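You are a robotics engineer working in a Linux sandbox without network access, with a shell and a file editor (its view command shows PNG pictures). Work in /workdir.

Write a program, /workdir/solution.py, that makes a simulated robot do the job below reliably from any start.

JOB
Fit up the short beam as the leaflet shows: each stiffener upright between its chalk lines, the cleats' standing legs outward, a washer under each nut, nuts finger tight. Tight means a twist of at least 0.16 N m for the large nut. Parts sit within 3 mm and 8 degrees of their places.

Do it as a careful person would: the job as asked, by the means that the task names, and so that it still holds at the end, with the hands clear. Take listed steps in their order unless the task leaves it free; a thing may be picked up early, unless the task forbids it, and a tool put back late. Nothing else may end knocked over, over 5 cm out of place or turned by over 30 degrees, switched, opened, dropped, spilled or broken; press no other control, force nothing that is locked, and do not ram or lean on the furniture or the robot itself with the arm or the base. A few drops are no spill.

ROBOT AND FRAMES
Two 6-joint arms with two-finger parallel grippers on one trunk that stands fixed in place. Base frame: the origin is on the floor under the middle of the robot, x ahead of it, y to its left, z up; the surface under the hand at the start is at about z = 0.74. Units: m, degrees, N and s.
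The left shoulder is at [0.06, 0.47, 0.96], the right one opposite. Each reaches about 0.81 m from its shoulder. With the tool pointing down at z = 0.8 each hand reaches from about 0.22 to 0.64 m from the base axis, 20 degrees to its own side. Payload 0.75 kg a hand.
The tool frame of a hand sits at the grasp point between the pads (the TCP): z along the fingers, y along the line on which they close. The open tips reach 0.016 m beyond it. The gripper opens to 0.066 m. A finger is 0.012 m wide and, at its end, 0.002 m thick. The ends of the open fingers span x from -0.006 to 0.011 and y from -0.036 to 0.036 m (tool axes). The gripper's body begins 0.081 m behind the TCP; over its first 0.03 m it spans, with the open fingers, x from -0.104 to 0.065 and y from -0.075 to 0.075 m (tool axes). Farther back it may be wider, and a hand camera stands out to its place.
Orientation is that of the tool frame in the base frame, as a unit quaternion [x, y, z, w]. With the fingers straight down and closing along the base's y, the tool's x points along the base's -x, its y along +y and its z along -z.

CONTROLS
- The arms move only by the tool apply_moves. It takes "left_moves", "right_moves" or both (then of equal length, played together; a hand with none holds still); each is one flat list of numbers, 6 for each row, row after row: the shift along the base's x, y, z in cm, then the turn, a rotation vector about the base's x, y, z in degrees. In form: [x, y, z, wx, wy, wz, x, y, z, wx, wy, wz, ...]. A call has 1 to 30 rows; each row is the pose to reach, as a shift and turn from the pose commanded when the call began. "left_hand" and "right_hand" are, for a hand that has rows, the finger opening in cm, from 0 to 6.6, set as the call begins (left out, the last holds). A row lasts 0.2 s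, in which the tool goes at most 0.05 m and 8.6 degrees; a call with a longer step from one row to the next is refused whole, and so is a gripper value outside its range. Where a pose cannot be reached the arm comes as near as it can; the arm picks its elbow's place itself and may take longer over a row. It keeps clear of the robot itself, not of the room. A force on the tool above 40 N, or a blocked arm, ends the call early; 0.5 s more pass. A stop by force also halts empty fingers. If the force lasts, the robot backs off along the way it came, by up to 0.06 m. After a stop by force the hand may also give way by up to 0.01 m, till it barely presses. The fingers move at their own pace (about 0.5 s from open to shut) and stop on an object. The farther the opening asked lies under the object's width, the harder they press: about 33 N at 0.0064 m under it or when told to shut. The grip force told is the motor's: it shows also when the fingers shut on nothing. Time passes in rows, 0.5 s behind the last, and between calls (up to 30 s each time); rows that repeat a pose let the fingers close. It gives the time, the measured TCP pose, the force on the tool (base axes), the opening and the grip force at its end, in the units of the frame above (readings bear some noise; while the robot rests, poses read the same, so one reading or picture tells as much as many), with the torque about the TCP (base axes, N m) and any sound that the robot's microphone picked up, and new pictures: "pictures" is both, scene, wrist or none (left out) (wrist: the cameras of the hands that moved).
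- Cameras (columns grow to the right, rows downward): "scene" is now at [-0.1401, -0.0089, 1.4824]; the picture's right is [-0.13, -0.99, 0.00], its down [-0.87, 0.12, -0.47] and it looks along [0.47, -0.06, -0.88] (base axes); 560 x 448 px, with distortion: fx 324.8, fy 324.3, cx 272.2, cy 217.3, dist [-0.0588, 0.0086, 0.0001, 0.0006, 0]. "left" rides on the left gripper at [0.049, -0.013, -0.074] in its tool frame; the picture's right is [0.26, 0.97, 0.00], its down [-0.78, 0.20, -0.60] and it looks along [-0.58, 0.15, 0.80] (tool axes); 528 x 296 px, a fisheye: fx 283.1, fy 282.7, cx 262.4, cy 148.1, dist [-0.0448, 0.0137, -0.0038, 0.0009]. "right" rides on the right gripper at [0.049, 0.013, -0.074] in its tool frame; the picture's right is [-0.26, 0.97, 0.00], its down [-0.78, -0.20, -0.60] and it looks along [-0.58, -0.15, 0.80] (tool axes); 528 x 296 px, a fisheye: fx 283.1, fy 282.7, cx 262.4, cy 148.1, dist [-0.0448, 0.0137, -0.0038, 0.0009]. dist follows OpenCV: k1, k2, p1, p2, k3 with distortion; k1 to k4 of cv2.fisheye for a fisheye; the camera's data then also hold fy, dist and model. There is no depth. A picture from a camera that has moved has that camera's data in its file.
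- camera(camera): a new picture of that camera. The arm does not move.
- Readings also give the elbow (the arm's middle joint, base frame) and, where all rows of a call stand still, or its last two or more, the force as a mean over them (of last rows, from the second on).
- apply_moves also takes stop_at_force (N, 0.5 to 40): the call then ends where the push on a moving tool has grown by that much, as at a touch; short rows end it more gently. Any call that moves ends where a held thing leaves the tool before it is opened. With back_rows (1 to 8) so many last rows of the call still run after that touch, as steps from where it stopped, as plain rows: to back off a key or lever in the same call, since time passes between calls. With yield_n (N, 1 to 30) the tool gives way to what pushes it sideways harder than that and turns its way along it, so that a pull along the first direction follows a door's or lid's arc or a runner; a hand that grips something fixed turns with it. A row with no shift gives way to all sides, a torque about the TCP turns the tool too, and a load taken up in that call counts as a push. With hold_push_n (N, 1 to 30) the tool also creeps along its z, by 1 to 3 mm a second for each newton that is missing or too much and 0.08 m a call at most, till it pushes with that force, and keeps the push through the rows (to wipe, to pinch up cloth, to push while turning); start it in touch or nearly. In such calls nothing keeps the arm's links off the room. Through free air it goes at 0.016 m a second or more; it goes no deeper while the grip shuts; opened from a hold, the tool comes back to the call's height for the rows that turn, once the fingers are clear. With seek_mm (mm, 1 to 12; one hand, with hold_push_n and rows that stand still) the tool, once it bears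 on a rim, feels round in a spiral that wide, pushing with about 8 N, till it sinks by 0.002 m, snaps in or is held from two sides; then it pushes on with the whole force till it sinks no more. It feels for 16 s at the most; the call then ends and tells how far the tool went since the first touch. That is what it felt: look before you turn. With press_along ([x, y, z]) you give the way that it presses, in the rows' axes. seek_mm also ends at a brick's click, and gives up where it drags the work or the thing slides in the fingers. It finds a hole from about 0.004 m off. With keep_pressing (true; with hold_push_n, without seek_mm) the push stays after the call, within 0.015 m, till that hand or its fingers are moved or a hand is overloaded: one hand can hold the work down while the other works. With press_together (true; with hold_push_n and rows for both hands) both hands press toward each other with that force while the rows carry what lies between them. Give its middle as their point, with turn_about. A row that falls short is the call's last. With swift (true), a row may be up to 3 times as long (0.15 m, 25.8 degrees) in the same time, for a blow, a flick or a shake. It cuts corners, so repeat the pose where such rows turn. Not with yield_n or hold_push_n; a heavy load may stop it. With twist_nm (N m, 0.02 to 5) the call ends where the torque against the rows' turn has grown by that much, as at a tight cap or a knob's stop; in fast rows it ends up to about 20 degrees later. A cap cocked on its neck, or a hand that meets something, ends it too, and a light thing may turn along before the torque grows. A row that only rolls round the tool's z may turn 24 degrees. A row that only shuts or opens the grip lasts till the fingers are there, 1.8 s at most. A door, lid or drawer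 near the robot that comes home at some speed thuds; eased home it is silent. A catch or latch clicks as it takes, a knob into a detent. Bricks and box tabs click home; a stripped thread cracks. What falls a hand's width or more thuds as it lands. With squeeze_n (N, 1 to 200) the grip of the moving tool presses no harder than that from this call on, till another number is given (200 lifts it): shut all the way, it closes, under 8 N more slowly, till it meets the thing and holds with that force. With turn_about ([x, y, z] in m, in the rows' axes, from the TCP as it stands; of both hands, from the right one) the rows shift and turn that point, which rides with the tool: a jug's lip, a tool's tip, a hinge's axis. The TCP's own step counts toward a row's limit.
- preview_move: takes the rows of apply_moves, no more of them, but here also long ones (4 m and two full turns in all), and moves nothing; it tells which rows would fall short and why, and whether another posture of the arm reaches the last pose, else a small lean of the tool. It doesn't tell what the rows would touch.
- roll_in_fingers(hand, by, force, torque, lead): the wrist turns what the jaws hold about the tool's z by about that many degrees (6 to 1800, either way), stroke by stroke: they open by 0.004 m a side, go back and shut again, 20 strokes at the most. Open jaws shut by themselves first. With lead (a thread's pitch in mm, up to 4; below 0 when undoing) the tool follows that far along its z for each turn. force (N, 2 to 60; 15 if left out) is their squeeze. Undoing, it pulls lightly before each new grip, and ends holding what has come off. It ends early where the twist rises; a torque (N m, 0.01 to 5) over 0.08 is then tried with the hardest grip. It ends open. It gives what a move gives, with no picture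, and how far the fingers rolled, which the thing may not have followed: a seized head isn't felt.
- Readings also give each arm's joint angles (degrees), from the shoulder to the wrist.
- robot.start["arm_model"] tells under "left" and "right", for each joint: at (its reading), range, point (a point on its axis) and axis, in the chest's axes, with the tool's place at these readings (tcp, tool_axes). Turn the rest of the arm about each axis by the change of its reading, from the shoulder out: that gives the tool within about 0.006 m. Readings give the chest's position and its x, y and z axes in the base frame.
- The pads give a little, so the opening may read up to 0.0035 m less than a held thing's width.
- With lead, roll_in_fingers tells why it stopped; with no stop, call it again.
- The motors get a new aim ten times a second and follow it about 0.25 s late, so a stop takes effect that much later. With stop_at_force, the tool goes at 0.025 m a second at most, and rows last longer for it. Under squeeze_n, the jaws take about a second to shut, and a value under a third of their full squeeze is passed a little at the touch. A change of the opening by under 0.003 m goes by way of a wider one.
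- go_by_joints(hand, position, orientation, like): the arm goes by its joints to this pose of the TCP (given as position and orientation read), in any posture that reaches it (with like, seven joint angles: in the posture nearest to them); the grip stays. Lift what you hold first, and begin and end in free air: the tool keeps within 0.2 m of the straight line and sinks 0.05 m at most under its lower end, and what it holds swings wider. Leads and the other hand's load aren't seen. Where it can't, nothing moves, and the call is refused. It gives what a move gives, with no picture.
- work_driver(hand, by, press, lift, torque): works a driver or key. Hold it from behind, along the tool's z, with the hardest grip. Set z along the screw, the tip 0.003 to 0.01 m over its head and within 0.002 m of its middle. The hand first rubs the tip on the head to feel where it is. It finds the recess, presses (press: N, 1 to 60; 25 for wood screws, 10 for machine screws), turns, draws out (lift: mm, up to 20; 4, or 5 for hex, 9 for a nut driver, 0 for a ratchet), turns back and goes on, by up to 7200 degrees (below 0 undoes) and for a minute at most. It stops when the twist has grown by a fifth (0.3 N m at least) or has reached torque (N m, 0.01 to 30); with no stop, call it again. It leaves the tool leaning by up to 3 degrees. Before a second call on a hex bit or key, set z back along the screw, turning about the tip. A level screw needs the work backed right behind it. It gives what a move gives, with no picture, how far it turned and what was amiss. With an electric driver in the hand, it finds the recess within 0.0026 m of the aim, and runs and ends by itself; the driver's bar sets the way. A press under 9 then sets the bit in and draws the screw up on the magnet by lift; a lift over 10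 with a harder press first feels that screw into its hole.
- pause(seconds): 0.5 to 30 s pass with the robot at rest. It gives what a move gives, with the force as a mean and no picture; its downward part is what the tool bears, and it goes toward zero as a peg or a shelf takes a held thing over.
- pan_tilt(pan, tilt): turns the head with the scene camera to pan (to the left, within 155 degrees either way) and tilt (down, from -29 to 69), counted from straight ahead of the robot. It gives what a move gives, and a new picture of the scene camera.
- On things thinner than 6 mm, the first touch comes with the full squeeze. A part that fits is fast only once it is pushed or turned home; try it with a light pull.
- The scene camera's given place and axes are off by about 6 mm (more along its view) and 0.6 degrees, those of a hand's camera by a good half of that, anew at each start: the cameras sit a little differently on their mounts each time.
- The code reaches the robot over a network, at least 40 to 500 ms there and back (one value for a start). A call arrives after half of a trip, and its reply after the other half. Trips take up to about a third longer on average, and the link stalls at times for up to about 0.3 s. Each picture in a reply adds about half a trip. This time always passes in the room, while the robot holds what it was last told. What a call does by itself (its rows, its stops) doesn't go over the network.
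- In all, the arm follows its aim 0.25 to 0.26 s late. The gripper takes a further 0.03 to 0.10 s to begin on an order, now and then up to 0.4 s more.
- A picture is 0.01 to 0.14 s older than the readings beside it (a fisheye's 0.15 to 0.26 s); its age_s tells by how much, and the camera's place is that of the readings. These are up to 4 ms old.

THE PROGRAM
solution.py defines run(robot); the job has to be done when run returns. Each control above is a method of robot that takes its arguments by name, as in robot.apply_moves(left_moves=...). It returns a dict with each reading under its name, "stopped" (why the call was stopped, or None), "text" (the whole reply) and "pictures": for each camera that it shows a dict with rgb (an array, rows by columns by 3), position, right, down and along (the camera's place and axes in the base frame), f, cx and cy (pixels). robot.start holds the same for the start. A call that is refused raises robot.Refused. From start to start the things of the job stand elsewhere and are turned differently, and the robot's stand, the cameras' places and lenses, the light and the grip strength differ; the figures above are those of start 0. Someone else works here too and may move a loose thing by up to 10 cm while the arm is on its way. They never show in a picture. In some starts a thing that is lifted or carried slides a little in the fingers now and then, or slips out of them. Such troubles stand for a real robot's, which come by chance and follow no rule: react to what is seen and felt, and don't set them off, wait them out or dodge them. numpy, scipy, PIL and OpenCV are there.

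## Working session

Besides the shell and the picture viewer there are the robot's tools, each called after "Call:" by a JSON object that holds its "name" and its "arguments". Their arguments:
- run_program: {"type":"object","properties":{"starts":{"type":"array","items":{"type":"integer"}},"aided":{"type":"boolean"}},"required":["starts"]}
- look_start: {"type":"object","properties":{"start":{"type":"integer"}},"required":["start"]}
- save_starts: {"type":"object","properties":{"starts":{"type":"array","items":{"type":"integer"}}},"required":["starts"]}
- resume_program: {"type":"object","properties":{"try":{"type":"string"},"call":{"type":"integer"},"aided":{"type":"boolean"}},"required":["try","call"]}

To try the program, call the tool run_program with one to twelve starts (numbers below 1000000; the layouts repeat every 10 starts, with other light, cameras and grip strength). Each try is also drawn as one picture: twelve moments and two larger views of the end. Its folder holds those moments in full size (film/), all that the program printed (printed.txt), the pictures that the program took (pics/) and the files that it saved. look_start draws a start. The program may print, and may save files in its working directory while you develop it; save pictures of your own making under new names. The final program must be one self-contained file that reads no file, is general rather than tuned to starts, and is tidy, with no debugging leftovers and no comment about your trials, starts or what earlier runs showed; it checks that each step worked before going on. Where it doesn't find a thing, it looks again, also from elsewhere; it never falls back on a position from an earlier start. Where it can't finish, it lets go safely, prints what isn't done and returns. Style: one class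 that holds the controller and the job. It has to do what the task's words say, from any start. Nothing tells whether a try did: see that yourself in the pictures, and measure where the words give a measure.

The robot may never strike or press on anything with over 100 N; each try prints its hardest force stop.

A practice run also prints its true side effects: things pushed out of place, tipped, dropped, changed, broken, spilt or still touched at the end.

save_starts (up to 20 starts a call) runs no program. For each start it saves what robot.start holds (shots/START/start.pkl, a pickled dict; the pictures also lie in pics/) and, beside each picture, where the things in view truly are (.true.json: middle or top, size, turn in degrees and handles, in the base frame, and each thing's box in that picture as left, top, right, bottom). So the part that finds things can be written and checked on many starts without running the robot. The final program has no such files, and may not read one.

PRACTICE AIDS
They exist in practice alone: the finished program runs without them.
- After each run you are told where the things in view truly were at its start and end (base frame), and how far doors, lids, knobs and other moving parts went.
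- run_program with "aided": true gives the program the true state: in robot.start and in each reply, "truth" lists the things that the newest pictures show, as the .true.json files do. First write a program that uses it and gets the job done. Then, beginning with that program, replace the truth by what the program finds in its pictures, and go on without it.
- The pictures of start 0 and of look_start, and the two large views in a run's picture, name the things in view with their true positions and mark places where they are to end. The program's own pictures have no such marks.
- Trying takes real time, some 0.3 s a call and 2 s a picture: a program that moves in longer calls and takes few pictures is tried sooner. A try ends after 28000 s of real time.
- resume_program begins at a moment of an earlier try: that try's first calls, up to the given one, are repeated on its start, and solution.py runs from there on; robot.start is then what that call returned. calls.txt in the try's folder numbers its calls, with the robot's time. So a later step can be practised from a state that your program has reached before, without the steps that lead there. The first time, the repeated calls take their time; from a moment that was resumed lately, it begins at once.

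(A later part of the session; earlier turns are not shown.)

```bash
cd /workdir; grep -v "^right_\|^chest\|^left_\|^head" $(ls -d runs/* | tail -1)/printed.txt
```

```text
left 0 0.99 0.94 282 beam [441.2 -51.5 751.4] off [ 0.6 -0.3 -0.2 -2.8  0.6 -0.4] mount [ 1.  -0.5  1.9] slack [ 0. -0. -0. -0.  0. -0.]
left 1 0.99 0.94 389 beam [442.4 -52.3 751. ] off [ 0.7 -0.  -0.3 -2.8  0.5 -0.2] mount [ 1.  -0.4  1.9] slack [-0.   0.2  0.2 -0.3  0.3 -0.2]
left 2 0.99 0.92 275 beam [441.9 -51.4 751.2] off [ 0.7 -0.2 -0.1 -2.8  0.5 -0. ] mount [ 1.  -0.4  1.9] slack [-0.  -0.1 -0.1  0.  -0.2  0.1]
left 3 0.99 0.97 154 beam [442.1 -51.4 750.9] off [ 0.8 -0.2 -0.2 -2.8  0.4  0.1] mount [ 1.  -0.4  1.9] slack [-0.   0.   0.  -0.4 -0.  -0.1]
left 4 0.98 0.97 314 beam [441.8 -51.1 751.1] off [ 0.8 -0.3 -0.  -2.8  0.4 -0. ] mount [ 1.  -0.4  1.9] slack [-0.2  0.   0.  -0.3 -0.2  0. ]
right 0 1.00 0.95 259 beam [443.2 -50.4 751. ] off [ 1.4  0.2 -0.1 -3.2 -0.3 -0.5] mount [1.9 2.1 0.3] slack [ 0.   0.  -0.  -0.1 -0.  -0. ]
right 1 0.98 0.95 394 beam [442.9 -50.7 750.8] off [ 1.5  0.1  0.  -3.2 -0.3 -0.3] mount [2.  2.1 0.3] slack [ 0.  -0.   0.1  0.3  0.1  0.1]
right 2 1.00 0.95 264 beam [443.5 -50.5 751.2] off [ 1.3  0.3 -0.4 -3.1 -0.  -0.7] mount [2.2 2.  0.3] slack [-0.3  0.3  0.2 -0.6  0.4  0. ]
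right 3 0.99 0.95 164 beam [443.6 -50.5 751.2] off [ 1.3  0.3 -0.4 -3.1 -0.  -0.8] mount [2.1 2.  0.3] slack [ 0.1 -0.1 -0.1  0.2 -0.4 -0.1]
right 4 0.99 0.98 294 beam [443.7 -50.7 750.4] off [ 1.2  0.3 -0.2 -3.1 -0.3 -0.9] mount [2.1 2.  0.3] slack [-0.1 -0.2 -0.1 -0.3 -0.3  0. ]
15 over [ 260.5 -123.   856.7] err [ 0.5 -1.  -0.8] [-0.3  0.3 -0.1] F [-2.3, -4.0, 0.2] Mz -0.06 w 0.0399 0.0 
16 near [ 260.6 -120.7  784.4] err [0.6 1.3 1.9] [ 0.1 -0.2  0.1] F [1.3, 0.1, 2.4] Mz -0.04 w 0.0399 0.1 
17 settle [ 260.2 -122.4  781.5] err [ 0.2 -0.4 -1. ] [-0.1 -0.1  0.1] F [0.0, 1.1, 1.1] Mz 0.02 w 0.0399 0.1 
18 settle [ 259.7 -122.7  782.2] err [-0.3 -0.7 -0.3] [-0.1  0.2 -0.1] F [-1.3, -0.5, -2.1] Mz -0.02 w 0.0399 0.1 
19 settle [ 261.1 -120.1  783.7] err [1.1 1.9 1.2] [ 0.3 -0.  -0.1] F [-0.4, -1.8, -2.0] Mz -0.03 w 0.0399 0.1 
20 settle [ 261. -121.  783.] err [1.  1.  0.5] [ 0.3 -0.3  0.1] F [1.2, 2.8, -1.9] Mz -0.01 w 0.0399 0.2 
21 down [ 259.6 -122.7  757.4] err [-0.4 -0.7 -0.1] [-0.1 -0.  -0.3] true [0.26, -0.122, 0.746] y-15.0 t0 F [0.6, 0.6, 0.9] Mz 0.01 w 0.0399 0.0 
22 shut [ 259.5 -122.9  757.1] err [-0.5 -0.9 -0.4] [-0.1  0.  -0.3] true [0.259, -0.122, 0.746] y-16.0 t0 F [-1.2, -1.7, 5.1] Mz -0.02 w 0.0231 32.7 
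23 up [ 258.1 -122.5  876.5] err [-1.9 -0.5 -1. ] [-0.   0.3  0.2] true [0.258, -0.122, 0.865] y-15.0 t0 F [0.4, 1.7, -2.4] Mz 0.01 w 0.0231 32.8 
stud [ 416.8 -200.9  818.7]
27 above [ 416.5 -200.9  843.7] err [-0.2  0.  -0.6] [-0.   0.  -0.1] true [0.416, -0.2, 0.833] y0.0 t0 F [4.9, 2.2, -1.4] Mz 0.0 w 0.0231 32.1 
[ 0.2  0.1  0.1 -0.3  0.1 -0.4]
28 above [ 417.  -201.   844.4] err [ 0.2 -0.1  0.1] [ 0.  -0.1  0. ] F [1.5, 0.6, -2.6] Mz 0.01 w 0.0231 33.8 
29 press [ 416.2 -201.9  841.2] err [-0.6 -0.9 -0.1] [-0.1  0.  -0.3] true [0.416, -0.201, 0.831] y-1.0 t0 F [1.7, 0.1, 1.1] Mz 0.01 w 0.0231 33.7 
30 press [ 417.1 -200.9  840. ] err [0.4 0.  1.7] [ 0.1 -0.2  0.2] true [0.417, -0.201, 0.83] y0.0 t0 F [-2.8, -2.0, 0.7] Mz -0.04 w 0.0231 32.7 
31 press [ 416.8 -201.5  835.9] err [ 0.  -0.6  0.6] [ 0.1 -0.2 -0.2] true [0.417, -0.2, 0.826] y-1.0 t1 F [2.4, 1.7, 1.9] Mz 0.03 w 0.0231 32.8 
32 press [ 417.4 -201.3  834.2] err [ 0.6 -0.4  1.9] [ 0.  -0.1  0.2] true [0.417, -0.2, 0.824] y0.0 t0 F [-6.2, -7.0, 3.6] Mz 0.0 w 0.0231 32.8 
33 press [ 417.4 -201.5  834.1] err [ 0.7 -0.5  4.8] [ 0.1 -0.3 -0.2] true [0.417, -0.2, 0.824] y-1.0 t0 F [-0.2, -1.0, 16.2] Mz -0.01 w 0.0231 32.9 
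34 press [ 417.5 -201.4  834. ] err [ 0.8 -0.4  7.7] [ 0.1 -0.3 -0.1] true [0.417, -0.2, 0.824] y-1.0 t0 F [-2.5, -3.1, 20.8] Mz -0.02 w 0.0231 32.8 
35 press [ 417.4 -201.5  833.5] err [ 0.7 -0.5 10.2] [ 0.2 -0.4 -0.1] true [0.417, -0.2, 0.824] y-1.0 t0 F [-4.7, -4.8, 21.1] Mz -0.04 w 0.0231 32.6 
36 turn [ 417.  -200.9  832.7] err [0.2 0.  9.4] [ 0.2 -0.6  0.4] true [0.417, -0.2, 0.824] y-30.0 t0 F [-3.1, -4.8, 20.4] Mz 0.08 w 0.0231 32.4 
37 turn [ 416.9 -200.6  832.3] err [0.1 0.4 9.1] [ 0.4 -0.3 -0.3] true [0.417, -0.2, 0.824] y-61.0 t0 F [-12.1, -8.5, 15.4] Mz 0.04 w 0.0231 33.2 
38 turn [ 417.  -200.4  832. ] err [0.2 0.5 8.7] [ 0.2 -0.4  0.3] true [0.417, -0.2, 0.823] y-90.0 t0 F [-8.8, -6.9, 16.7] Mz 0.02 w 0.0231 32.7 
39 turn [ 417.1 -200.3  831.7] err [0.3 0.6 8.5] [ 0.4 -0.4 -0.2] true [0.417, -0.2, 0.823] y-121.0 t0 F [-2.8, -1.6, 16.5] Mz 0.03 w 0.0231 33.4 
40 turn [ 417.3 -200.1  831.5] err [0.5 0.9 8.2] [ 0.4 -0.5 -0.1] true [0.417, -0.2, 0.823] y-151.0 t0 F [-3.9, -1.2, 14.6] Mz 0.02 w 0.0231 33.5 
41 turn [ 417.5 -199.5  831.2] err [0.7 1.4 8. ] [ 0.4 -0.4 -0.1] true [0.417, -0.2, 0.823] y179.0 t0 F [-9.6, -7.0, 12.2] Mz 0.06 w 0.0231 33.3 
time_s: 93.6
right joints allow a turn about the tool's z of: [40.0, -300.0]
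42 open [ 418.3 -200.6  825.3] err [1.5 0.4 2.1] [ 0.2 -0.2 -0.2] true [0.417, -0.2, 0.823] y179.0 t0 F [-3.3, -2.1, 1.1] Mz 0.04 w 0.0341 0.1 
44 back [ 418.4 -200.8  828.3] err [ 1.6  0.2 -3.4] [  0.5  -0.8 131.9] true [0.417, -0.2, 0.823] y179.0 t0 F [0.4, 2.0, -1.9] Mz 0.02 w 0.0341 0.0 
time_s: 183.8
fingers rolled: 720.0
strokes: 6
46 rolled [ 421.2 -196.2  813.4] err [  4.4   4.8 -18.3] [  2.3  -0.3 -46.1] true [0.417, -0.2, 0.819] y-166.0 t0 F [-0.4, 0.0, 0.7] Mz 0.01 w 0.0659 0.1 
time_s: 257.5
fingers rolled: 946.0
strokes: 7
48 rolled [ 416.6 -200.8  811.5] err [ -0.1   0.1 -20.3] [ -0.9  -2.4 154.2] true [0.417, -0.2, 0.814] y-77.0 t0 F [1.0, 0.3, -0.6] Mz 0.02 w 0.0323 0.0 
```

```bash
cd /workdir && ls -la . src runs && wc -l src/*.py dev.py && cat src/a_base.py
```

```text
.:
total 50192
drwxr-xr-x  9 agent agent     4096 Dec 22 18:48 .
drwxr-xr-x 22 root  root      4096 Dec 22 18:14 ..
drwxr-xr-x  2 agent agent     4096 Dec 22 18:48 __pycache__
-rw-r--r--  1 agent agent     1186 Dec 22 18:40 ba.py
-rwxr-xr-x  1 agent agent       80 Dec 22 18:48 build.sh
-rw-r--r--  1 agent agent 46735401 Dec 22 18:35 cal1.pkl
-rw-r--r--  1 agent agent     1145 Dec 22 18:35 cal1.py
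-rw-r--r--  1 agent agent      893 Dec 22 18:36 cal2.py
-rw-r--r--  1 agent agent  4502427 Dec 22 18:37 cal3.pkl
-rw-r--r--  1 agent agent      724 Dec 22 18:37 cal3.py
-rw-r--r--  1 agent agent     2066 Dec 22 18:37 cal4.py
-rw-r--r--  1 agent agent     2799 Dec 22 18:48 dev.py
-rw-r--r--  1 agent agent     2495 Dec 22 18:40 fin1.py
-rw-r--r--  1 agent agent     1261 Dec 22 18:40 fin2.py
-rw-r--r--  1 agent agent     1762 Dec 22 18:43 fr1.py
-rw-r--r--  1 agent agent     1517 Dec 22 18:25 geo.py
-rw-r--r--  1 agent agent     2012 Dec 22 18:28 kin.py
-rw-r--r--  1 agent agent    35434 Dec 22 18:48 main.py
-rw-r--r--  1 agent agent      631 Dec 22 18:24 mont.py
drwxr-xr-x  2 agent agent     4096 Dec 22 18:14 pics
-rw-r--r--  1 agent agent     1203 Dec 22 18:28 rec.py
drwxr-xr-x  7 agent agent     4096 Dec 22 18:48 runs
drwxr-xr-x 22 agent agent     4096 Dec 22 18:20 shots
-rw-r--r--  1 agent agent     1939 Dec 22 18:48 solution.py
drwxr-xr-x  2 agent agent     4096 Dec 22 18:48 src
drwxr-xr-x  3 agent agent     4096 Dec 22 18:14 start0
-rw-r--r--  1 agent agent      263 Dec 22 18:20 up.py
drwxr-xr-x  2 agent agent     4096 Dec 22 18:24 v
-rw-r--r--  1 agent agent    10817 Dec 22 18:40 vis.py

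runs:
total 28
drwxr-xr-x 7 agent agent 4096 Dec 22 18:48 .
drwxr-xr-x 9 agent agent 4096 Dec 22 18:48 ..
drwxr-xr-x 3 agent agent 4096 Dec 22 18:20 002_start1
drwxr-xr-x 4 agent agent 4096 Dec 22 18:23 003_start0
drwxr-xr-x 4 agent agent 4096 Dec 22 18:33 004_start0
drwxr-xr-x 4 agent agent 4096 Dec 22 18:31 004_start8
drwxr-xr-x 4 agent agent 4096 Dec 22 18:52 005_start0

src:
total 52
drwxr-xr-x 2 agent agent  4096 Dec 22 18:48 .
drwxr-xr-x 9 agent agent  4096 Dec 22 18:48 ..
-rw-r--r-- 1 agent agent  6994 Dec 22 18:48 a_base.py
-rw-r--r-- 1 agent agent  8360 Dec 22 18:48 b_shapes.py
-rw-r--r-- 1 agent agent  9614 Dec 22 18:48 c_vision.py
-rw-r--r-- 1 agent agent 10466 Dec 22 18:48 d_control.py
  197 src/a_base.py
  163 src/b_shapes.py
  182 src/c_vision.py
  196 src/d_control.py
   41 dev.py
  779 total
"""Fits up the short beam: stiffeners, cleats, washers and nuts, in the leaflet's order."""

from functools import lru_cache
from itertools import product
from types import SimpleNamespace

import cv2
import numpy as np
from scipy.spatial import ConvexHull
from scipy.spatial.transform import Rotation

SIDE = {"left": 1, "right": -1}
UP = np.array([0.0, 0.0, 1.0])
DEG = np.pi / 180


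# ---------------------------------------------------------------- poses (4 x 4 matrices)

def rot_x(a):
    c, s = np.cos(a), np.sin(a)
    return np.array([[1, 0, 0], [0, c, -s], [0, s, c]])


def rot_y(a):
    c, s = np.cos(a), np.sin(a)
    return np.array([[c, 0, s], [0, 1, 0], [-s, 0, c]])


def rot_z(a):
    c, s = np.cos(a), np.sin(a)
    return np.array([[c, -s, 0], [s, c, 0], [0, 0, 1]])


def frame(point=(0, 0, 0), axes=np.eye(3)):
    pose = np.eye(4)
    pose[:3, :3], pose[:3, 3] = axes, point
    return pose


def level(point, yaw=0.0):
    return frame(point, rot_z(yaw))


def pointing(point, heading=0.0, tilt=0.0, roll=0.0):
    """A tool pose with the fingers down, their tips swung toward the heading by the tilt."""
    return frame(point, rot_z(heading) @ rot_x(roll) @ rot_y(np.pi - tilt))


def inverse(pose):
    return frame(-pose[:3, :3].T @ pose[:3, 3], pose[:3, :3].T)


def carry(pose, points):
    return np.asarray(points, float) @ pose[:3, :3].T + pose[:3, 3]


def shifted(pose, shift):
    return frame(pose[:3, 3] + shift, pose[:3, :3])


def turn_of(axes):
    return Rotation.from_matrix(axes).as_rotvec()


def twist(step):
    return frame(step[:3], Rotation.from_rotvec(step[3:]).as_matrix())


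def untwist(pose):
    return np.r_[pose[:3, 3], turn_of(pose[:3, :3])]


def gap(start, end):
    """Shift and turn from one pose to another, in the axes in which both are given."""
    return np.r_[end[:3, 3] - start[:3, 3], turn_of(end[:3, :3] @ start[:3, :3].T)]


def moved(pose, step):
    return frame(pose[:3, 3] + step[:3], Rotation.from_rotvec(step[3:]).as_matrix() @ pose[:3, :3])


def between(start, end, stride, turn=6 * DEG):
    """Poses on the straight way from start (left out) to end."""
    step = gap(start, end)
    count = int(max(np.linalg.norm(step[:3]) / stride, np.linalg.norm(step[3:]) / turn)) + 1
    return [moved(start, step * (i + 1) / count) for i in range(count)]


def adjoint(pose):
    axes = pose[:3, :3]
    return np.block([[axes, np.cross(pose[:3, 3], axes.T).T], [np.zeros((3, 3)), axes]])


def yaw_of(pose):
    return np.arctan2(pose[1, 0], pose[0, 0])


def heading_of(tool):
    return np.arctan2(-tool[0, 1], tool[1, 1])


def lean_of(pose):
    return np.arccos(np.clip(pose[2, 2], -1, 1))


def wrap(angle, period=2 * np.pi):
    return (angle + period / 2) % period - period / 2


def apart(a, b):
    """Level distance between two poses."""
    return np.linalg.norm(a[:2, 3] - b[:2, 3])


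# ---------------------------------------------------------------- the arms

SHOULDER = {hand: np.array([0.06, 0.47 * side, 0.96]) for hand, side in SIDE.items()}
UPPER_ARM, FOREARM, WRIST_TO_TCP = np.array([0.05955, 0.0, 0.3]), 0.3, 0.1997
TOOL_AXES = np.array([[0.0, 0, 1], [0, 1, 0], [-1, 0, 0]])
MOUNT = {"left": twist(np.array([0.04887, -0.01327, -0.0738, -0.54311, -0.4185, 1.26417])),
         "right": twist(np.array([0.04887, 0.01327, -0.0738, -0.44648, -0.58197, 1.7599]))}


def chain(hand, q):
    """The tool's pose at these joint angles, with a point on each joint's axis and the axes."""
    waist = rot_z(q[0])
    upper = waist @ rot_y(q[1])
    fore = upper @ rot_y(q[2])
    pitch = fore @ rot_x(q[3]) @ rot_y(q[4])
    spin = pitch @ rot_x(q[5])
    shoulder = SHOULDER[hand]
    elbow = shoulder + upper @ UPPER_ARM
    wrist = elbow + fore[:, 0] * FOREARM
    tool = frame(wrist + spin[:, 0] * WRIST_TO_TCP, spin @ TOOL_AXES)
    points = np.array([shoulder, shoulder, elbow, wrist, wrist, wrist])
    axes = np.array([UP, waist[:, 1], waist[:, 1], fore[:, 0], pitch[:, 1], spin[:, 0]])
    return tool, points, axes


def forward(hand, q):
    return chain(hand, q)[0]


def jacobian(hand, q, about=None):
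    tool, points, axes = chain(hand, q)
    return np.r_[np.cross(axes, (tool[:3, 3] if about is None else about) - points).T, axes.T]


def stretch(hand, tool):
    """Distance from the shoulder to the wrist."""
    return np.linalg.norm(tool[:3, 3] - tool[:3, 2] * WRIST_TO_TCP - SHOULDER[hand])


def solve_joints(hand, tool):
    """Joint angles for a tool pose, elbow up; beyond reach, those of the stretched arm."""
    wrist = tool[:3, 3] - tool[:3, 2] * WRIST_TO_TCP - SHOULDER[hand]
    upper = np.linalg.norm(UPPER_ARM)
    span = min(np.linalg.norm(wrist), upper + FOREARM - 0.002)
    waist, rise = np.arctan2(wrist[1], wrist[0]), np.arctan2(wrist[2], np.hypot(*wrist[:2]))
    at_shoulder = np.arccos(np.clip((upper ** 2 + span ** 2 - FOREARM ** 2) / (2 * upper * span), -1, 1))
    at_wrist = np.arccos(np.clip((FOREARM ** 2 + span ** 2 - upper ** 2) / (2 * FOREARM * span), -1, 1))
    shoulder = np.arctan2(UPPER_ARM[2], UPPER_ARM[0]) - rise - at_shoulder
    rest = (rot_z(waist) @ rot_y(at_wrist - rise)).T @ tool[:3, :3] @ TOOL_AXES.T
    return np.array([waist, shoulder, at_wrist - rise - shoulder, np.arctan2(rest[1, 0], -rest[2, 0]),
                     np.arccos(np.clip(rest[0, 0], -1, 1)), np.arctan2(rest[0, 1], rest[0, 2])])


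def read_pose(reply, hand):
    return frame(reply[hand + "_position"], Rotation.from_quat(reply[hand + "_orientation"]).as_matrix())


def read_joints(reply, hand):
    """The motors' angles, sharpened with the finer reading of the tool's position."""
    angles, side = np.radians(reply[hand + "_joint angles"]), SIDE[hand]
    q = np.array([-side * angles[0], angles[1], angles[3] - np.pi / 2, -side * angles[4], angles[5],
                  -side * angles[6]])
    trust = np.r_[[1 / 0.00007] * 3, [1 / 0.0012] * 3]
    rows = jacobian(hand, q) * trust[:, None]
    miss = gap(forward(hand, q), read_pose(reply, hand)) * trust
    return q + np.linalg.solve(rows.T @ rows + np.eye(6) / 0.001 ** 2, rows.T @ miss)


def rest_band(hand, q, load):
    """How far each joint rests from its aim after turning forward (row 0) or backward (row 1)."""
    tool, points, axes = chain(hand, q)
    shoulder, elbow, wrist = points[1:4]
    masses = [(1, (shoulder + elbow) / 2, 0.8), (2, 0.55 * elbow + 0.45 * wrist, 0.35),
              (3, 0.1 * elbow + 0.9 * wrist, 0.4), (5, tool[:3, 3] - 0.125 * tool[:3, 2], 0.6)]
    own = sum(np.where(np.arange(6) <= last, (axes * np.cross(at - points, -9.81 * mass * UP)).sum(1), 0)
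              for last, at, mass in masses)
    held = (axes * np.cross(tool[:3, 3] - points, -9.81 * load * UP)).sum(1)
    sag = np.array([0, 0.23, 0.13, 0, 0, 0]) * own + LOAD_SAG * held
    friction = np.array([0.18, 0.65, 0.3, 0.2, 0.22, 0.24]) + np.array([0, 0.088, 0.07, 0, 0, 0]) * np.abs(own + held)
    return np.array([sag - friction, sag + friction]) * DEG


LOAD_SAG = np.array([0, 0.5, 0.5, 1.0, 1.0, 0])
```

```bash
cd /workdir && cat src/b_shapes.py src/c_vision.py
```

```text
# ---------------------------------------------------------------- shapes of the things
# An edge is a table of samples: place (3), step to the next sample (3), is-a-bright-line, weight.
# A solid is a convex body, given by its planes. A post is a cylinder, whose outline depends on the view.

def line(a, b, step=0.003, bright=False, weight=1.0):
    a, b = np.array(a, float), np.array(b, float)
    count = max(2, round(np.linalg.norm(b - a) / step))
    places = a + np.outer((np.arange(count) + 0.5) / count, b - a)
    return np.c_[places, np.tile(np.r_[(b - a) / count, bright, weight], (count, 1))]


def path(corners, closed=False, **style):
    corners = list(corners) + [corners[0]] * closed
    return np.vstack([line(a, b, **style) for a, b in zip(corners, corners[1:])])


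def ring(centre, radius, count=24, axes=(0, 1), weight=1.0):
    angle = (np.arange(count) + 0.5) * 2 * np.pi / count
    u, v = np.eye(3)[list(axes)]
    out = np.outer(np.cos(angle), u) + np.outer(np.sin(angle), v)
    ahead = np.outer(-np.sin(angle), u) + np.outer(np.cos(angle), v)
    return np.c_[np.array(centre) + radius * out, ahead * radius * 2 * np.pi / count, np.tile([0, weight], (count, 1))]


def hull(corners):
    planes = ConvexHull(np.array(corners, float)).equations
    return planes[np.unique(np.round(planes, 6), axis=0, return_index=True)[1]]


def box(low, high):
    return hull(list(product(*zip(low, high))))


def drum(x, y, radius, low, high):
    return hull([(x + radius * np.cos(a), y + radius * np.sin(a), z)
                 for a in np.arange(16) * np.pi / 8 for z in (low, high)])


def rectangle(half_x, half_y, z):
    return [(-half_x, -half_y, z), (half_x, -half_y, z), (half_x, half_y, z), (-half_x, half_y, z)]


def shape(edges=(), solids=(), posts=()):
    return SimpleNamespace(edges=np.vstack([np.zeros((0, 8)), *edges]), solids=list(solids), posts=list(posts))


def assembly(parts):
    """One shape of several (shape, pose) pairs."""
    edges = [np.c_[carry(pose, part.edges[:, :3]), part.edges[:, 3:6] @ pose[:3, :3].T, part.edges[:, 6:]]
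             for part, pose in parts]
    solids = [planes @ inverse(pose) for part, pose in parts for planes in part.solids]
    posts = [(*carry(pose, [foot, top]), radius) for part, pose in parts for foot, top, radius in part.posts]
    return shape(edges, solids, posts)


# The beam's frame lies under its middle, on the bearers, with y along it.
BEARER, FLANGE_TOP, WEB_TOP, STUD_TOP = 0.012, 0.082, 0.0435, 0.0684
HALF_LENGTH, HALF_OUTER, HALF_INNER = 0.2, 0.08, 0.0726
STUD_X, STUD_Y, CHALK_Y = 0.028, 0.15, 0.045


def beam_shape():
    end, outer, inner, fillet = HALF_LENGTH, HALF_OUTER, HALF_INNER, 0.0053
    edges, posts = [], []
    solids = [box((-inner, -end, FLANGE_TOP - WEB_TOP), (inner, end, WEB_TOP))]
    for a in (-1, 1):
        solids += [box((a * inner, -end, 0), (a * outer, end, FLANGE_TOP)),
                   box((-0.1, a * 0.08, -BEARER), (0.1, a * 0.12, 0))]
        for x, z, weight in ((outer, FLANGE_TOP, 1), (inner, FLANGE_TOP, 1), (outer, 0, 0.5),
                             (inner, WEB_TOP + fillet, 0.5)):
            edges.append(line((a * x, -end, z), (a * x, end, z), 0.004, weight=weight))
        edges.append(line((-0.066, a * end, WEB_TOP), (0.066, a * end, WEB_TOP)))
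        for b in (-1, 1):
            chalk, x, y = a * CHALK_Y + b * 0.0075, a * STUD_X, b * STUD_Y
            edges += [line((a * outer, b * end, 0), (a * outer, b * end, FLANGE_TOP)),
                      line((a * inner, b * end, WEB_TOP + fillet), (a * inner, b * end, FLANGE_TOP)),
                      line((-0.06, chalk, WEB_TOP), (0.06, chalk, WEB_TOP), bright=True),
                      line((a * inner, chalk, FLANGE_TOP), (a * outer, chalk, FLANGE_TOP), bright=True),
                      path([(a * 0.083, b * 0.08, 0), (a * 0.1, b * 0.08, 0), (a * 0.1, b * 0.12, 0),
                            (a * 0.083, b * 0.12, 0)], weight=0.4),
                      ring((x, y, STUD_TOP), 0.00592, weight=2)]
            solids.append(drum(x, y, 0.008, WEB_TOP, STUD_TOP - 0.002))
            posts.append((np.array([x, y, WEB_TOP]), np.array([x, y, STUD_TOP - 0.002]), 0.008))
    return shape(edges, solids, posts)


# A loose part's frame lies in the middle of its underside.
PLATE_HALF, PLATE_THICK, PLATE_TALL = 0.072, 0.008, 0.038
CLEAT_BACK, CLEAT_HALF, CLEAT_TALL, CLEAT_THICK, CLEAT_HOLE_X = 0.0375, 0.055, 0.05, 0.006, -0.0125
WASHER_RADIUS, WASHER_THICK = 0.015, 0.004
NUT_FLATS, NUT_TALL, PITCH = 0.024, 0.013, 0.002


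def plate_shape(snipe=0.008):
    a, b, top = PLATE_HALF, PLATE_THICK / 2, PLATE_TALL
    profile = [(-a, top), (-a, snipe), (snipe - a, 0), (a - snipe, 0), (a, snipe), (a, top)]
    edges = [path([(x, y, z) for x, z in profile], closed=True) for y in (-b, b)]
    edges += [line((x, -b, top), (x, b, top), 0.0015, weight=2) for x in (-a, a)]
    return shape(edges, [hull([(x, y, z) for x, z in profile for y in (-b, b)])])


def cleat_shape(thick=CLEAT_THICK, hole_x=CLEAT_HOLE_X, bore=0.009, hole_z=0.03):
    """The standing leg is at the +x end."""
    back, half, tall = CLEAT_BACK, CLEAT_HALF, CLEAT_TALL
    profile = [(-back, 0), (-back, thick), (back - thick, thick), (back - thick, tall), (back, tall), (back, 0)]
    edges = [path([(x, y, z) for x, z in profile], closed=True) for y in (-half, half)]
    edges += [line((x, -half, z), (x, half, z), weight=0.6 if z == 0 else 1) for x, z in profile]
    for y in (-STUD_X, STUD_X):
        edges.append(ring((hole_x, y, thick), bore, weight=2))
        edges += [ring((x, y, hole_z), bore, axes=(1, 2), weight=0.6) for x in (back - thick, back)]
    return shape(edges, [box((-back, -half, 0), (back, half, thick)), box((back - thick, -half, 0), (back, half, tall))])


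def washer_shape(bore=0.0085):
    top = WASHER_THICK
    return shape([ring((0, 0, top), WASHER_RADIUS, 40), ring((0, 0, top), bore, 28),
                  ring((0, 0, 0), WASHER_RADIUS, 40, weight=0.7)], [drum(0, 0, WASHER_RADIUS, 0, top)])


def nut_shape(bore=0.0075, bevel=0.0012):
    """A flat faces along x."""
    corners = [(NUT_FLATS / np.sqrt(3) * np.cos(a), NUT_FLATS / np.sqrt(3) * np.sin(a))
               for a in (np.arange(6) + 0.5) * np.pi / 3]
    low, high = bevel / 2, NUT_TALL - bevel / 2
    edges = [path([(x, y, z) for x, y in corners], closed=True, step=0.002) for z in (low, high)]
    edges += [line((x, y, low), (x, y, high), 0.002) for x, y in corners]
    edges.append(ring((0, 0, NUT_TALL), bore, weight=0.6))
    return shape(edges, [hull([(x, y, z) for x, y in corners for z in (low, high)])])


# The fingers in the tool frame; y counts outward from the jaw's face.
TIP = 0.016


@lru_cache(maxsize=64)
def finger_shape(opening):
    far_edge = [(-0.0009, 0.0001, 0.014), (-0.0103, 0.0027, -0.012), (-0.0204, 0.0055, -0.04)]
    back_edge = [(0.01, 0.003, 0.014), (0.0125, 0.0087, 0.001), (0.0151, 0.0144, -0.012), (0.0184, 0.021, -0.028)]
    tip_edge = [(0.0104, 0, 0.0162), (-0.0001, -0.0001, 0.016)]
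    window_edge = [(0.0037, 0.00185, -0.0026), (0.0115, 0.0061, -0.0435)]
    blade = tip_edge + far_edge + back_edge + [(0.0104, 0.002, TIP), (0, 0.002, TIP), (-0.0103, 0.0144, -0.012),
                                               (0.021, 0.0257, -0.04), (0.0204, 0.0055, -0.038), (-0.0204, 0.0257, -0.04)]
    heel = [(x, y, z) for x, z in ((0.021, -0.039), (0.031, -0.048), (0.033, -0.056), (0.028, -0.068),
                                   (-0.029, -0.068), (-0.0204, -0.039)) for y in (0.0055, 0.031)]
    edges, bodies = [], []
    for side in (-1, 1):
        def place(points):
            return np.array([(x, side * (opening / 2 + y), z) for x, y, z in points])
        edges += [path(place(tip_edge), step=0.0013, weight=2)]
        edges += [path(place(points), step=0.002) for points in (far_edge, back_edge, window_edge)]
        bodies += [place(blade), place(heel)]
    fingers = shape(edges)
    fingers.bodies = [wire(corners, 0.005) for corners in bodies]
    return fingers


def wire(corners, step):
    """Points along the edges of the convex body around these corners."""
    corners = np.array(corners, float)
    pairs = {tuple(sorted((face[i], face[i - 1]))) for face in ConvexHull(corners).simplices for i in range(3)}
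    return np.vstack([corners] + [line(corners[i], corners[j], step)[:, :3] for i, j in pairs])


# ---------------------------------------------------------------- pictures and edge fitting

def picture(data):
    u, _, v = np.linalg.svd(np.array([data["right"], data["down"], data["along"]], float).T)
    rgb = np.asarray(data["rgb"], np.float32)
    return SimpleNamespace(told=frame(data["position"], u @ v), pose=frame(data["position"], u @ v),
                           focal=np.array([data["f"], data.get("fy", data["f"])]),
                           centre=np.array([data["cx"], data["cy"]]), lens=np.array(data["dist"], float),
                           fisheye=data["model"] == "fisheye", rgb=cv2.GaussianBlur(rgb, (0, 0), 0.6),
                           free=np.ones(rgb.shape[:2], np.uint8))


def project(pic, points):
    """Pixels of points that are given in the camera's frame."""
    x, y, z = np.moveaxis(np.atleast_2d(points), -1, 0)
    k = pic.lens
    if pic.fisheye:
        radius = np.hypot(x, y) + 1e-12
        angle = np.arctan2(radius, z)
        square = np.minimum(angle ** 2, 2.5)
        scale = angle * (1 + square * (k[0] + square * (k[1] + square * (k[2] + square * k[3])))) / radius
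        return np.stack([x * scale, y * scale], -1) * pic.focal + pic.centre
    x, y = x / np.maximum(z, 1e-3), y / np.maximum(z, 1e-3)
    square = np.minimum(x * x + y * y, 3)
    scale = 1 + square * (k[0] + square * (k[1] + square * k[4]))
    return np.stack([x * scale + 2 * k[2] * x * y + k[3] * (square + 2 * x * x),
                     y * scale + 2 * k[3] * x * y + k[2] * (square + 2 * y * y)], -1) * pic.focal + pic.centre


def pixels_of(pic, points):
    return project(pic, carry(inverse(pic.pose), points))


def points_at(pic, pixels, height):
    """Where the rays through these pixels meet a level plane."""
    matrix = np.array([[pic.focal[0], 0, pic.centre[0]], [0, pic.focal[1], pic.centre[1]], [0, 0, 1]])
    undistort = cv2.fisheye.undistortPoints if pic.fisheye else cv2.undistortPoints
    flat = undistort(np.atleast_2d(pixels).astype(float)[:, None], matrix, pic.lens)[:, 0]
    rays = np.c_[flat, np.ones(len(flat))] @ pic.pose[:3, :3].T
    return pic.pose[:3, 3] + rays * ((height - pic.pose[2, 3]) / np.minimum(rays[:, 2], -1e-3))[:, None]


def sample(image, pixels):
    pixels = pixels.astype(np.float32)
    return cv2.remap(image, pixels[..., 0], pixels[..., 1], cv2.INTER_LINEAR, borderMode=cv2.BORDER_REPLICATE)


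def in_view(pic, pixels, border=2):
    size = np.array(pic.free.shape[::-1])
    inside = ((pixels > border) & (pixels < size - 1 - border)).all(-1)
    index = np.where(inside[..., None], pixels + 0.5, 0).astype(int)
    return inside & (pic.free[index[..., 1], index[..., 0]] > 0)


def cover(pic, points, margin=2):
    """Marks the outline of a convex body, given in the camera's frame, as not to be looked at."""
    points = points[points[:, 2] > 0.002]
    if len(points) > 2:
        outline = cv2.convexHull(np.rint(project(pic, points)).astype(np.int32))
        cv2.fillConvexPoly(pic.free, outline, 0)
        cv2.polylines(pic.free, [outline], True, 0, 2 * margin + 1)


def hidden(solids, eye, points, shrink):
    result = np.zeros(len(points), bool)
    for planes in solids:
        slope = (points - eye) @ planes[:, :3].T
        cross = -(planes[:, :3] @ eye + planes[:, 3] + shrink) / np.where(np.abs(slope) < 1e-12, 1e-12, slope)
        result |= np.where(slope < 0, cross, 0).max(1) < np.minimum(np.where(slope >= 0, cross, 1).min(1), 1)
    return result


def facing_edges(thing, eye):
    """The edge samples that the thing itself does not hide from an eye in its frame."""
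    tables = [thing.edges]
    for foot, top, radius in thing.posts:
        axis = (top - foot) / np.linalg.norm(top - foot)
        out = eye - foot - axis * ((eye - foot) @ axis)
        share = radius / np.linalg.norm(out)
        if share < 0.7:
            for side in (-1, 1):
                offset = share * (out * share + side * np.cross(axis, out) * np.sqrt(1 - share ** 2))
                tables.append(line(foot + offset, top + offset))
    edges = np.vstack(tables)
    return edges[~hidden(thing.solids, eye, edges[:, :3], 0.0003)]


def seen_edges(pic, thing, pose, blockers):
    edges = facing_edges(thing, (inverse(pose) @ pic.pose)[:3, 3])
    points = carry(pose, edges[:, :3])
    ahead = (points - pic.pose[:3, 3]) @ pic.pose[:3, 2] > 0.01
    return edges[ahead & in_view(pic, pixels_of(pic, points)) & ~hidden(blockers, pic.pose[:3, 3], points, 0.0002)]


def linearise(pic, pose, edges):
    """Pixels, normals and weights of edge samples, and how a twist of the thing moves them across."""
    view = inverse(pic.pose) @ pose
    points = carry(view, edges[:, :3])
    pixels = project(pic, points)
    slope = np.stack([(project(pic, points + 1e-5 * view[:3, i]) - pixels) / 1e-5 for i in range(3)], 2)
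    along = np.einsum("nij,nj->ni", slope, edges[:, 3:6])
    length = np.linalg.norm(along, axis=1) + 1e-9
    normals = np.c_[-along[:, 1], along[:, 0]] / length[:, None]
    across = np.einsum("ni,nij->nj", normals, slope)
    return pixels, normals, edges[:, 7] * np.minimum(length / 5, 1), np.c_[across, np.cross(edges[:, :3], across)]


def edge_peaks(pic, pixels, normals, bright, reach):
    """For each pixel step across each sample: the exact offset of an edge there, and how sure it is."""
    track = pixels[:, None] + np.arange(-reach - 3, reach + 4.0)[None, :, None] * normals[:, None]
    aside = 1.2 * np.c_[normals[:, 1], -normals[:, 0]][:, None]
    colour = sum(sample(pic.rgb, track + k * aside) for k in (-1, 0, 1)) / 3
    step = np.sqrt((((colour[:, 3:-1] - colour[:, 1:-3]) / 2) ** 2).mean(2))
    light = colour[..., 1:].mean(2)
    ridge = np.maximum(2 * light[:, 2:-2] - light[:, :-4] - light[:, 4:], 0) / 4
    strength = np.where(bright[:, None] > 0, ridge, step)
    before, here, after = strength[:, :-2], strength[:, 1:-1], strength[:, 2:]
    known = in_view(pic, track[:, 3:-3], 0)
    peak = (here > before) & (here >= after) & (here > 1.5) & known
    offset = np.arange(-reach, reach + 1) + peak * 0.5 * (before - after) / np.minimum(before - 2 * here + after, -1e-6)
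    return offset, peak * np.minimum(here / 10, 1) ** 0.7, known


def refine(pic, thing, guess, spread, blockers=(), start=None, reaches=(6, 3, 3)):
    """Fits a thing's pose to the picture. The columns of spread are its likely twists from the guess."""
    state = np.zeros(spread.shape[1]) if start is None else start
    for reach in reaches:
        pose = guess @ twist(spread @ state)
        edges = seen_edges(pic, thing, pose, blockers)
        if len(edges) < 6:
            return None
        pixels, normals, weight, slope = linearise(pic, pose, edges)
        offset, sure, _ = edge_peaks(pic, pixels, normals, edges[:, 6], reach)
        effect, step, each = slope @ spread, np.zeros_like(state), np.arange(len(edges))
        for scale in np.geomspace(max(reach / 2, 1), max(reach / 6, 0.6), 5):
            match = sure / (1 + ((offset - (effect @ step)[:, None]) / scale) ** 2) ** 2
            best = each, match.argmax(1)
            trust = weight * match[best] / max(scale, 0.7) ** 2
            step = np.linalg.solve((effect.T * trust) @ effect + np.eye(len(state)),
                                   effect.T @ (trust * offset[best]) - state)
        state = state + step
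    miss = offset[best] - effect @ step
    score = weight @ (sure[best] * np.exp(-0.5 * (miss / 0.8) ** 2))
    return SimpleNamespace(pose=guess @ twist(spread @ state), state=state, info=(slope.T * trust) @ slope,
                           size=weight.sum(), value=score - 0.5 * state @ state, quality=score / weight.sum(),
                           share=weight @ ((np.abs(miss) < 1.2) & (sure[best] > 0)) / weight.sum())


def search(pic, thing, guess, spread, blockers=(), tries=4):
    """Like refine, but first samples the whole spread for the best starting poses."""
    edges = seen_edges(pic, thing, guess, blockers)
    if len(edges) < 6:
        return None
    pixels, normals, weight, slope = linearise(pic, guess, edges)
    effect = slope @ spread
    _, gains, ways = np.linalg.svd(effect * np.sqrt(weight / weight.sum())[:, None], full_matrices=False)
    reach = int(np.clip(3 * np.linalg.norm(effect, axis=1).max(), 4, 70))
    _, sure, known = edge_peaks(pic, pixels, normals, edges[:, 6], reach)
    reward = np.where(known, 3.2 * cv2.GaussianBlur(sure.astype(np.float32), (9, 1), 1.3), 0.15)

    def ranked(states):
        index = np.clip(np.rint(states @ effect.T + reach), 0, 2 * reach).astype(int)
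        return states[np.argsort(0.5 * (states ** 2).sum(1) - reward[np.arange(len(edges)), index] @ weight)]

    random = np.random.default_rng(0)
    states = np.r_[np.zeros((1, len(gains))), random.normal(size=(3000, len(gains))) * 1.2 * (gains > 1)] @ ways
    for jitter in (2, 1, 0.5):
        kept = ranked(states)[:60]
        noise = random.normal(size=(25 * len(kept), len(gains))) * np.minimum(jitter / (gains + 1e-9), 0.5)
        states = np.r_[kept, np.repeat(kept, 25, 0) + noise @ ways]
    states, fits = ranked(states), []
    while len(states) and len(fits) < tries:
        fits.append(refine(pic, thing, guess, spread, blockers, states[0], (5, 3, 3)))
        states = states[((states - states[0]) @ effect.T) ** 2 @ weight > 6 * weight.sum()]
    return max(filter(None, fits), key=lambda fit: fit.value, default=None)


def spread_of(shift, turn):
    """A spread from standard deviations of shift (m) and turn (degrees), each one number or three."""
    return np.diag(np.r_[np.broadcast_to(shift, 3), np.broadcast_to(turn, 3) * DEG])
```

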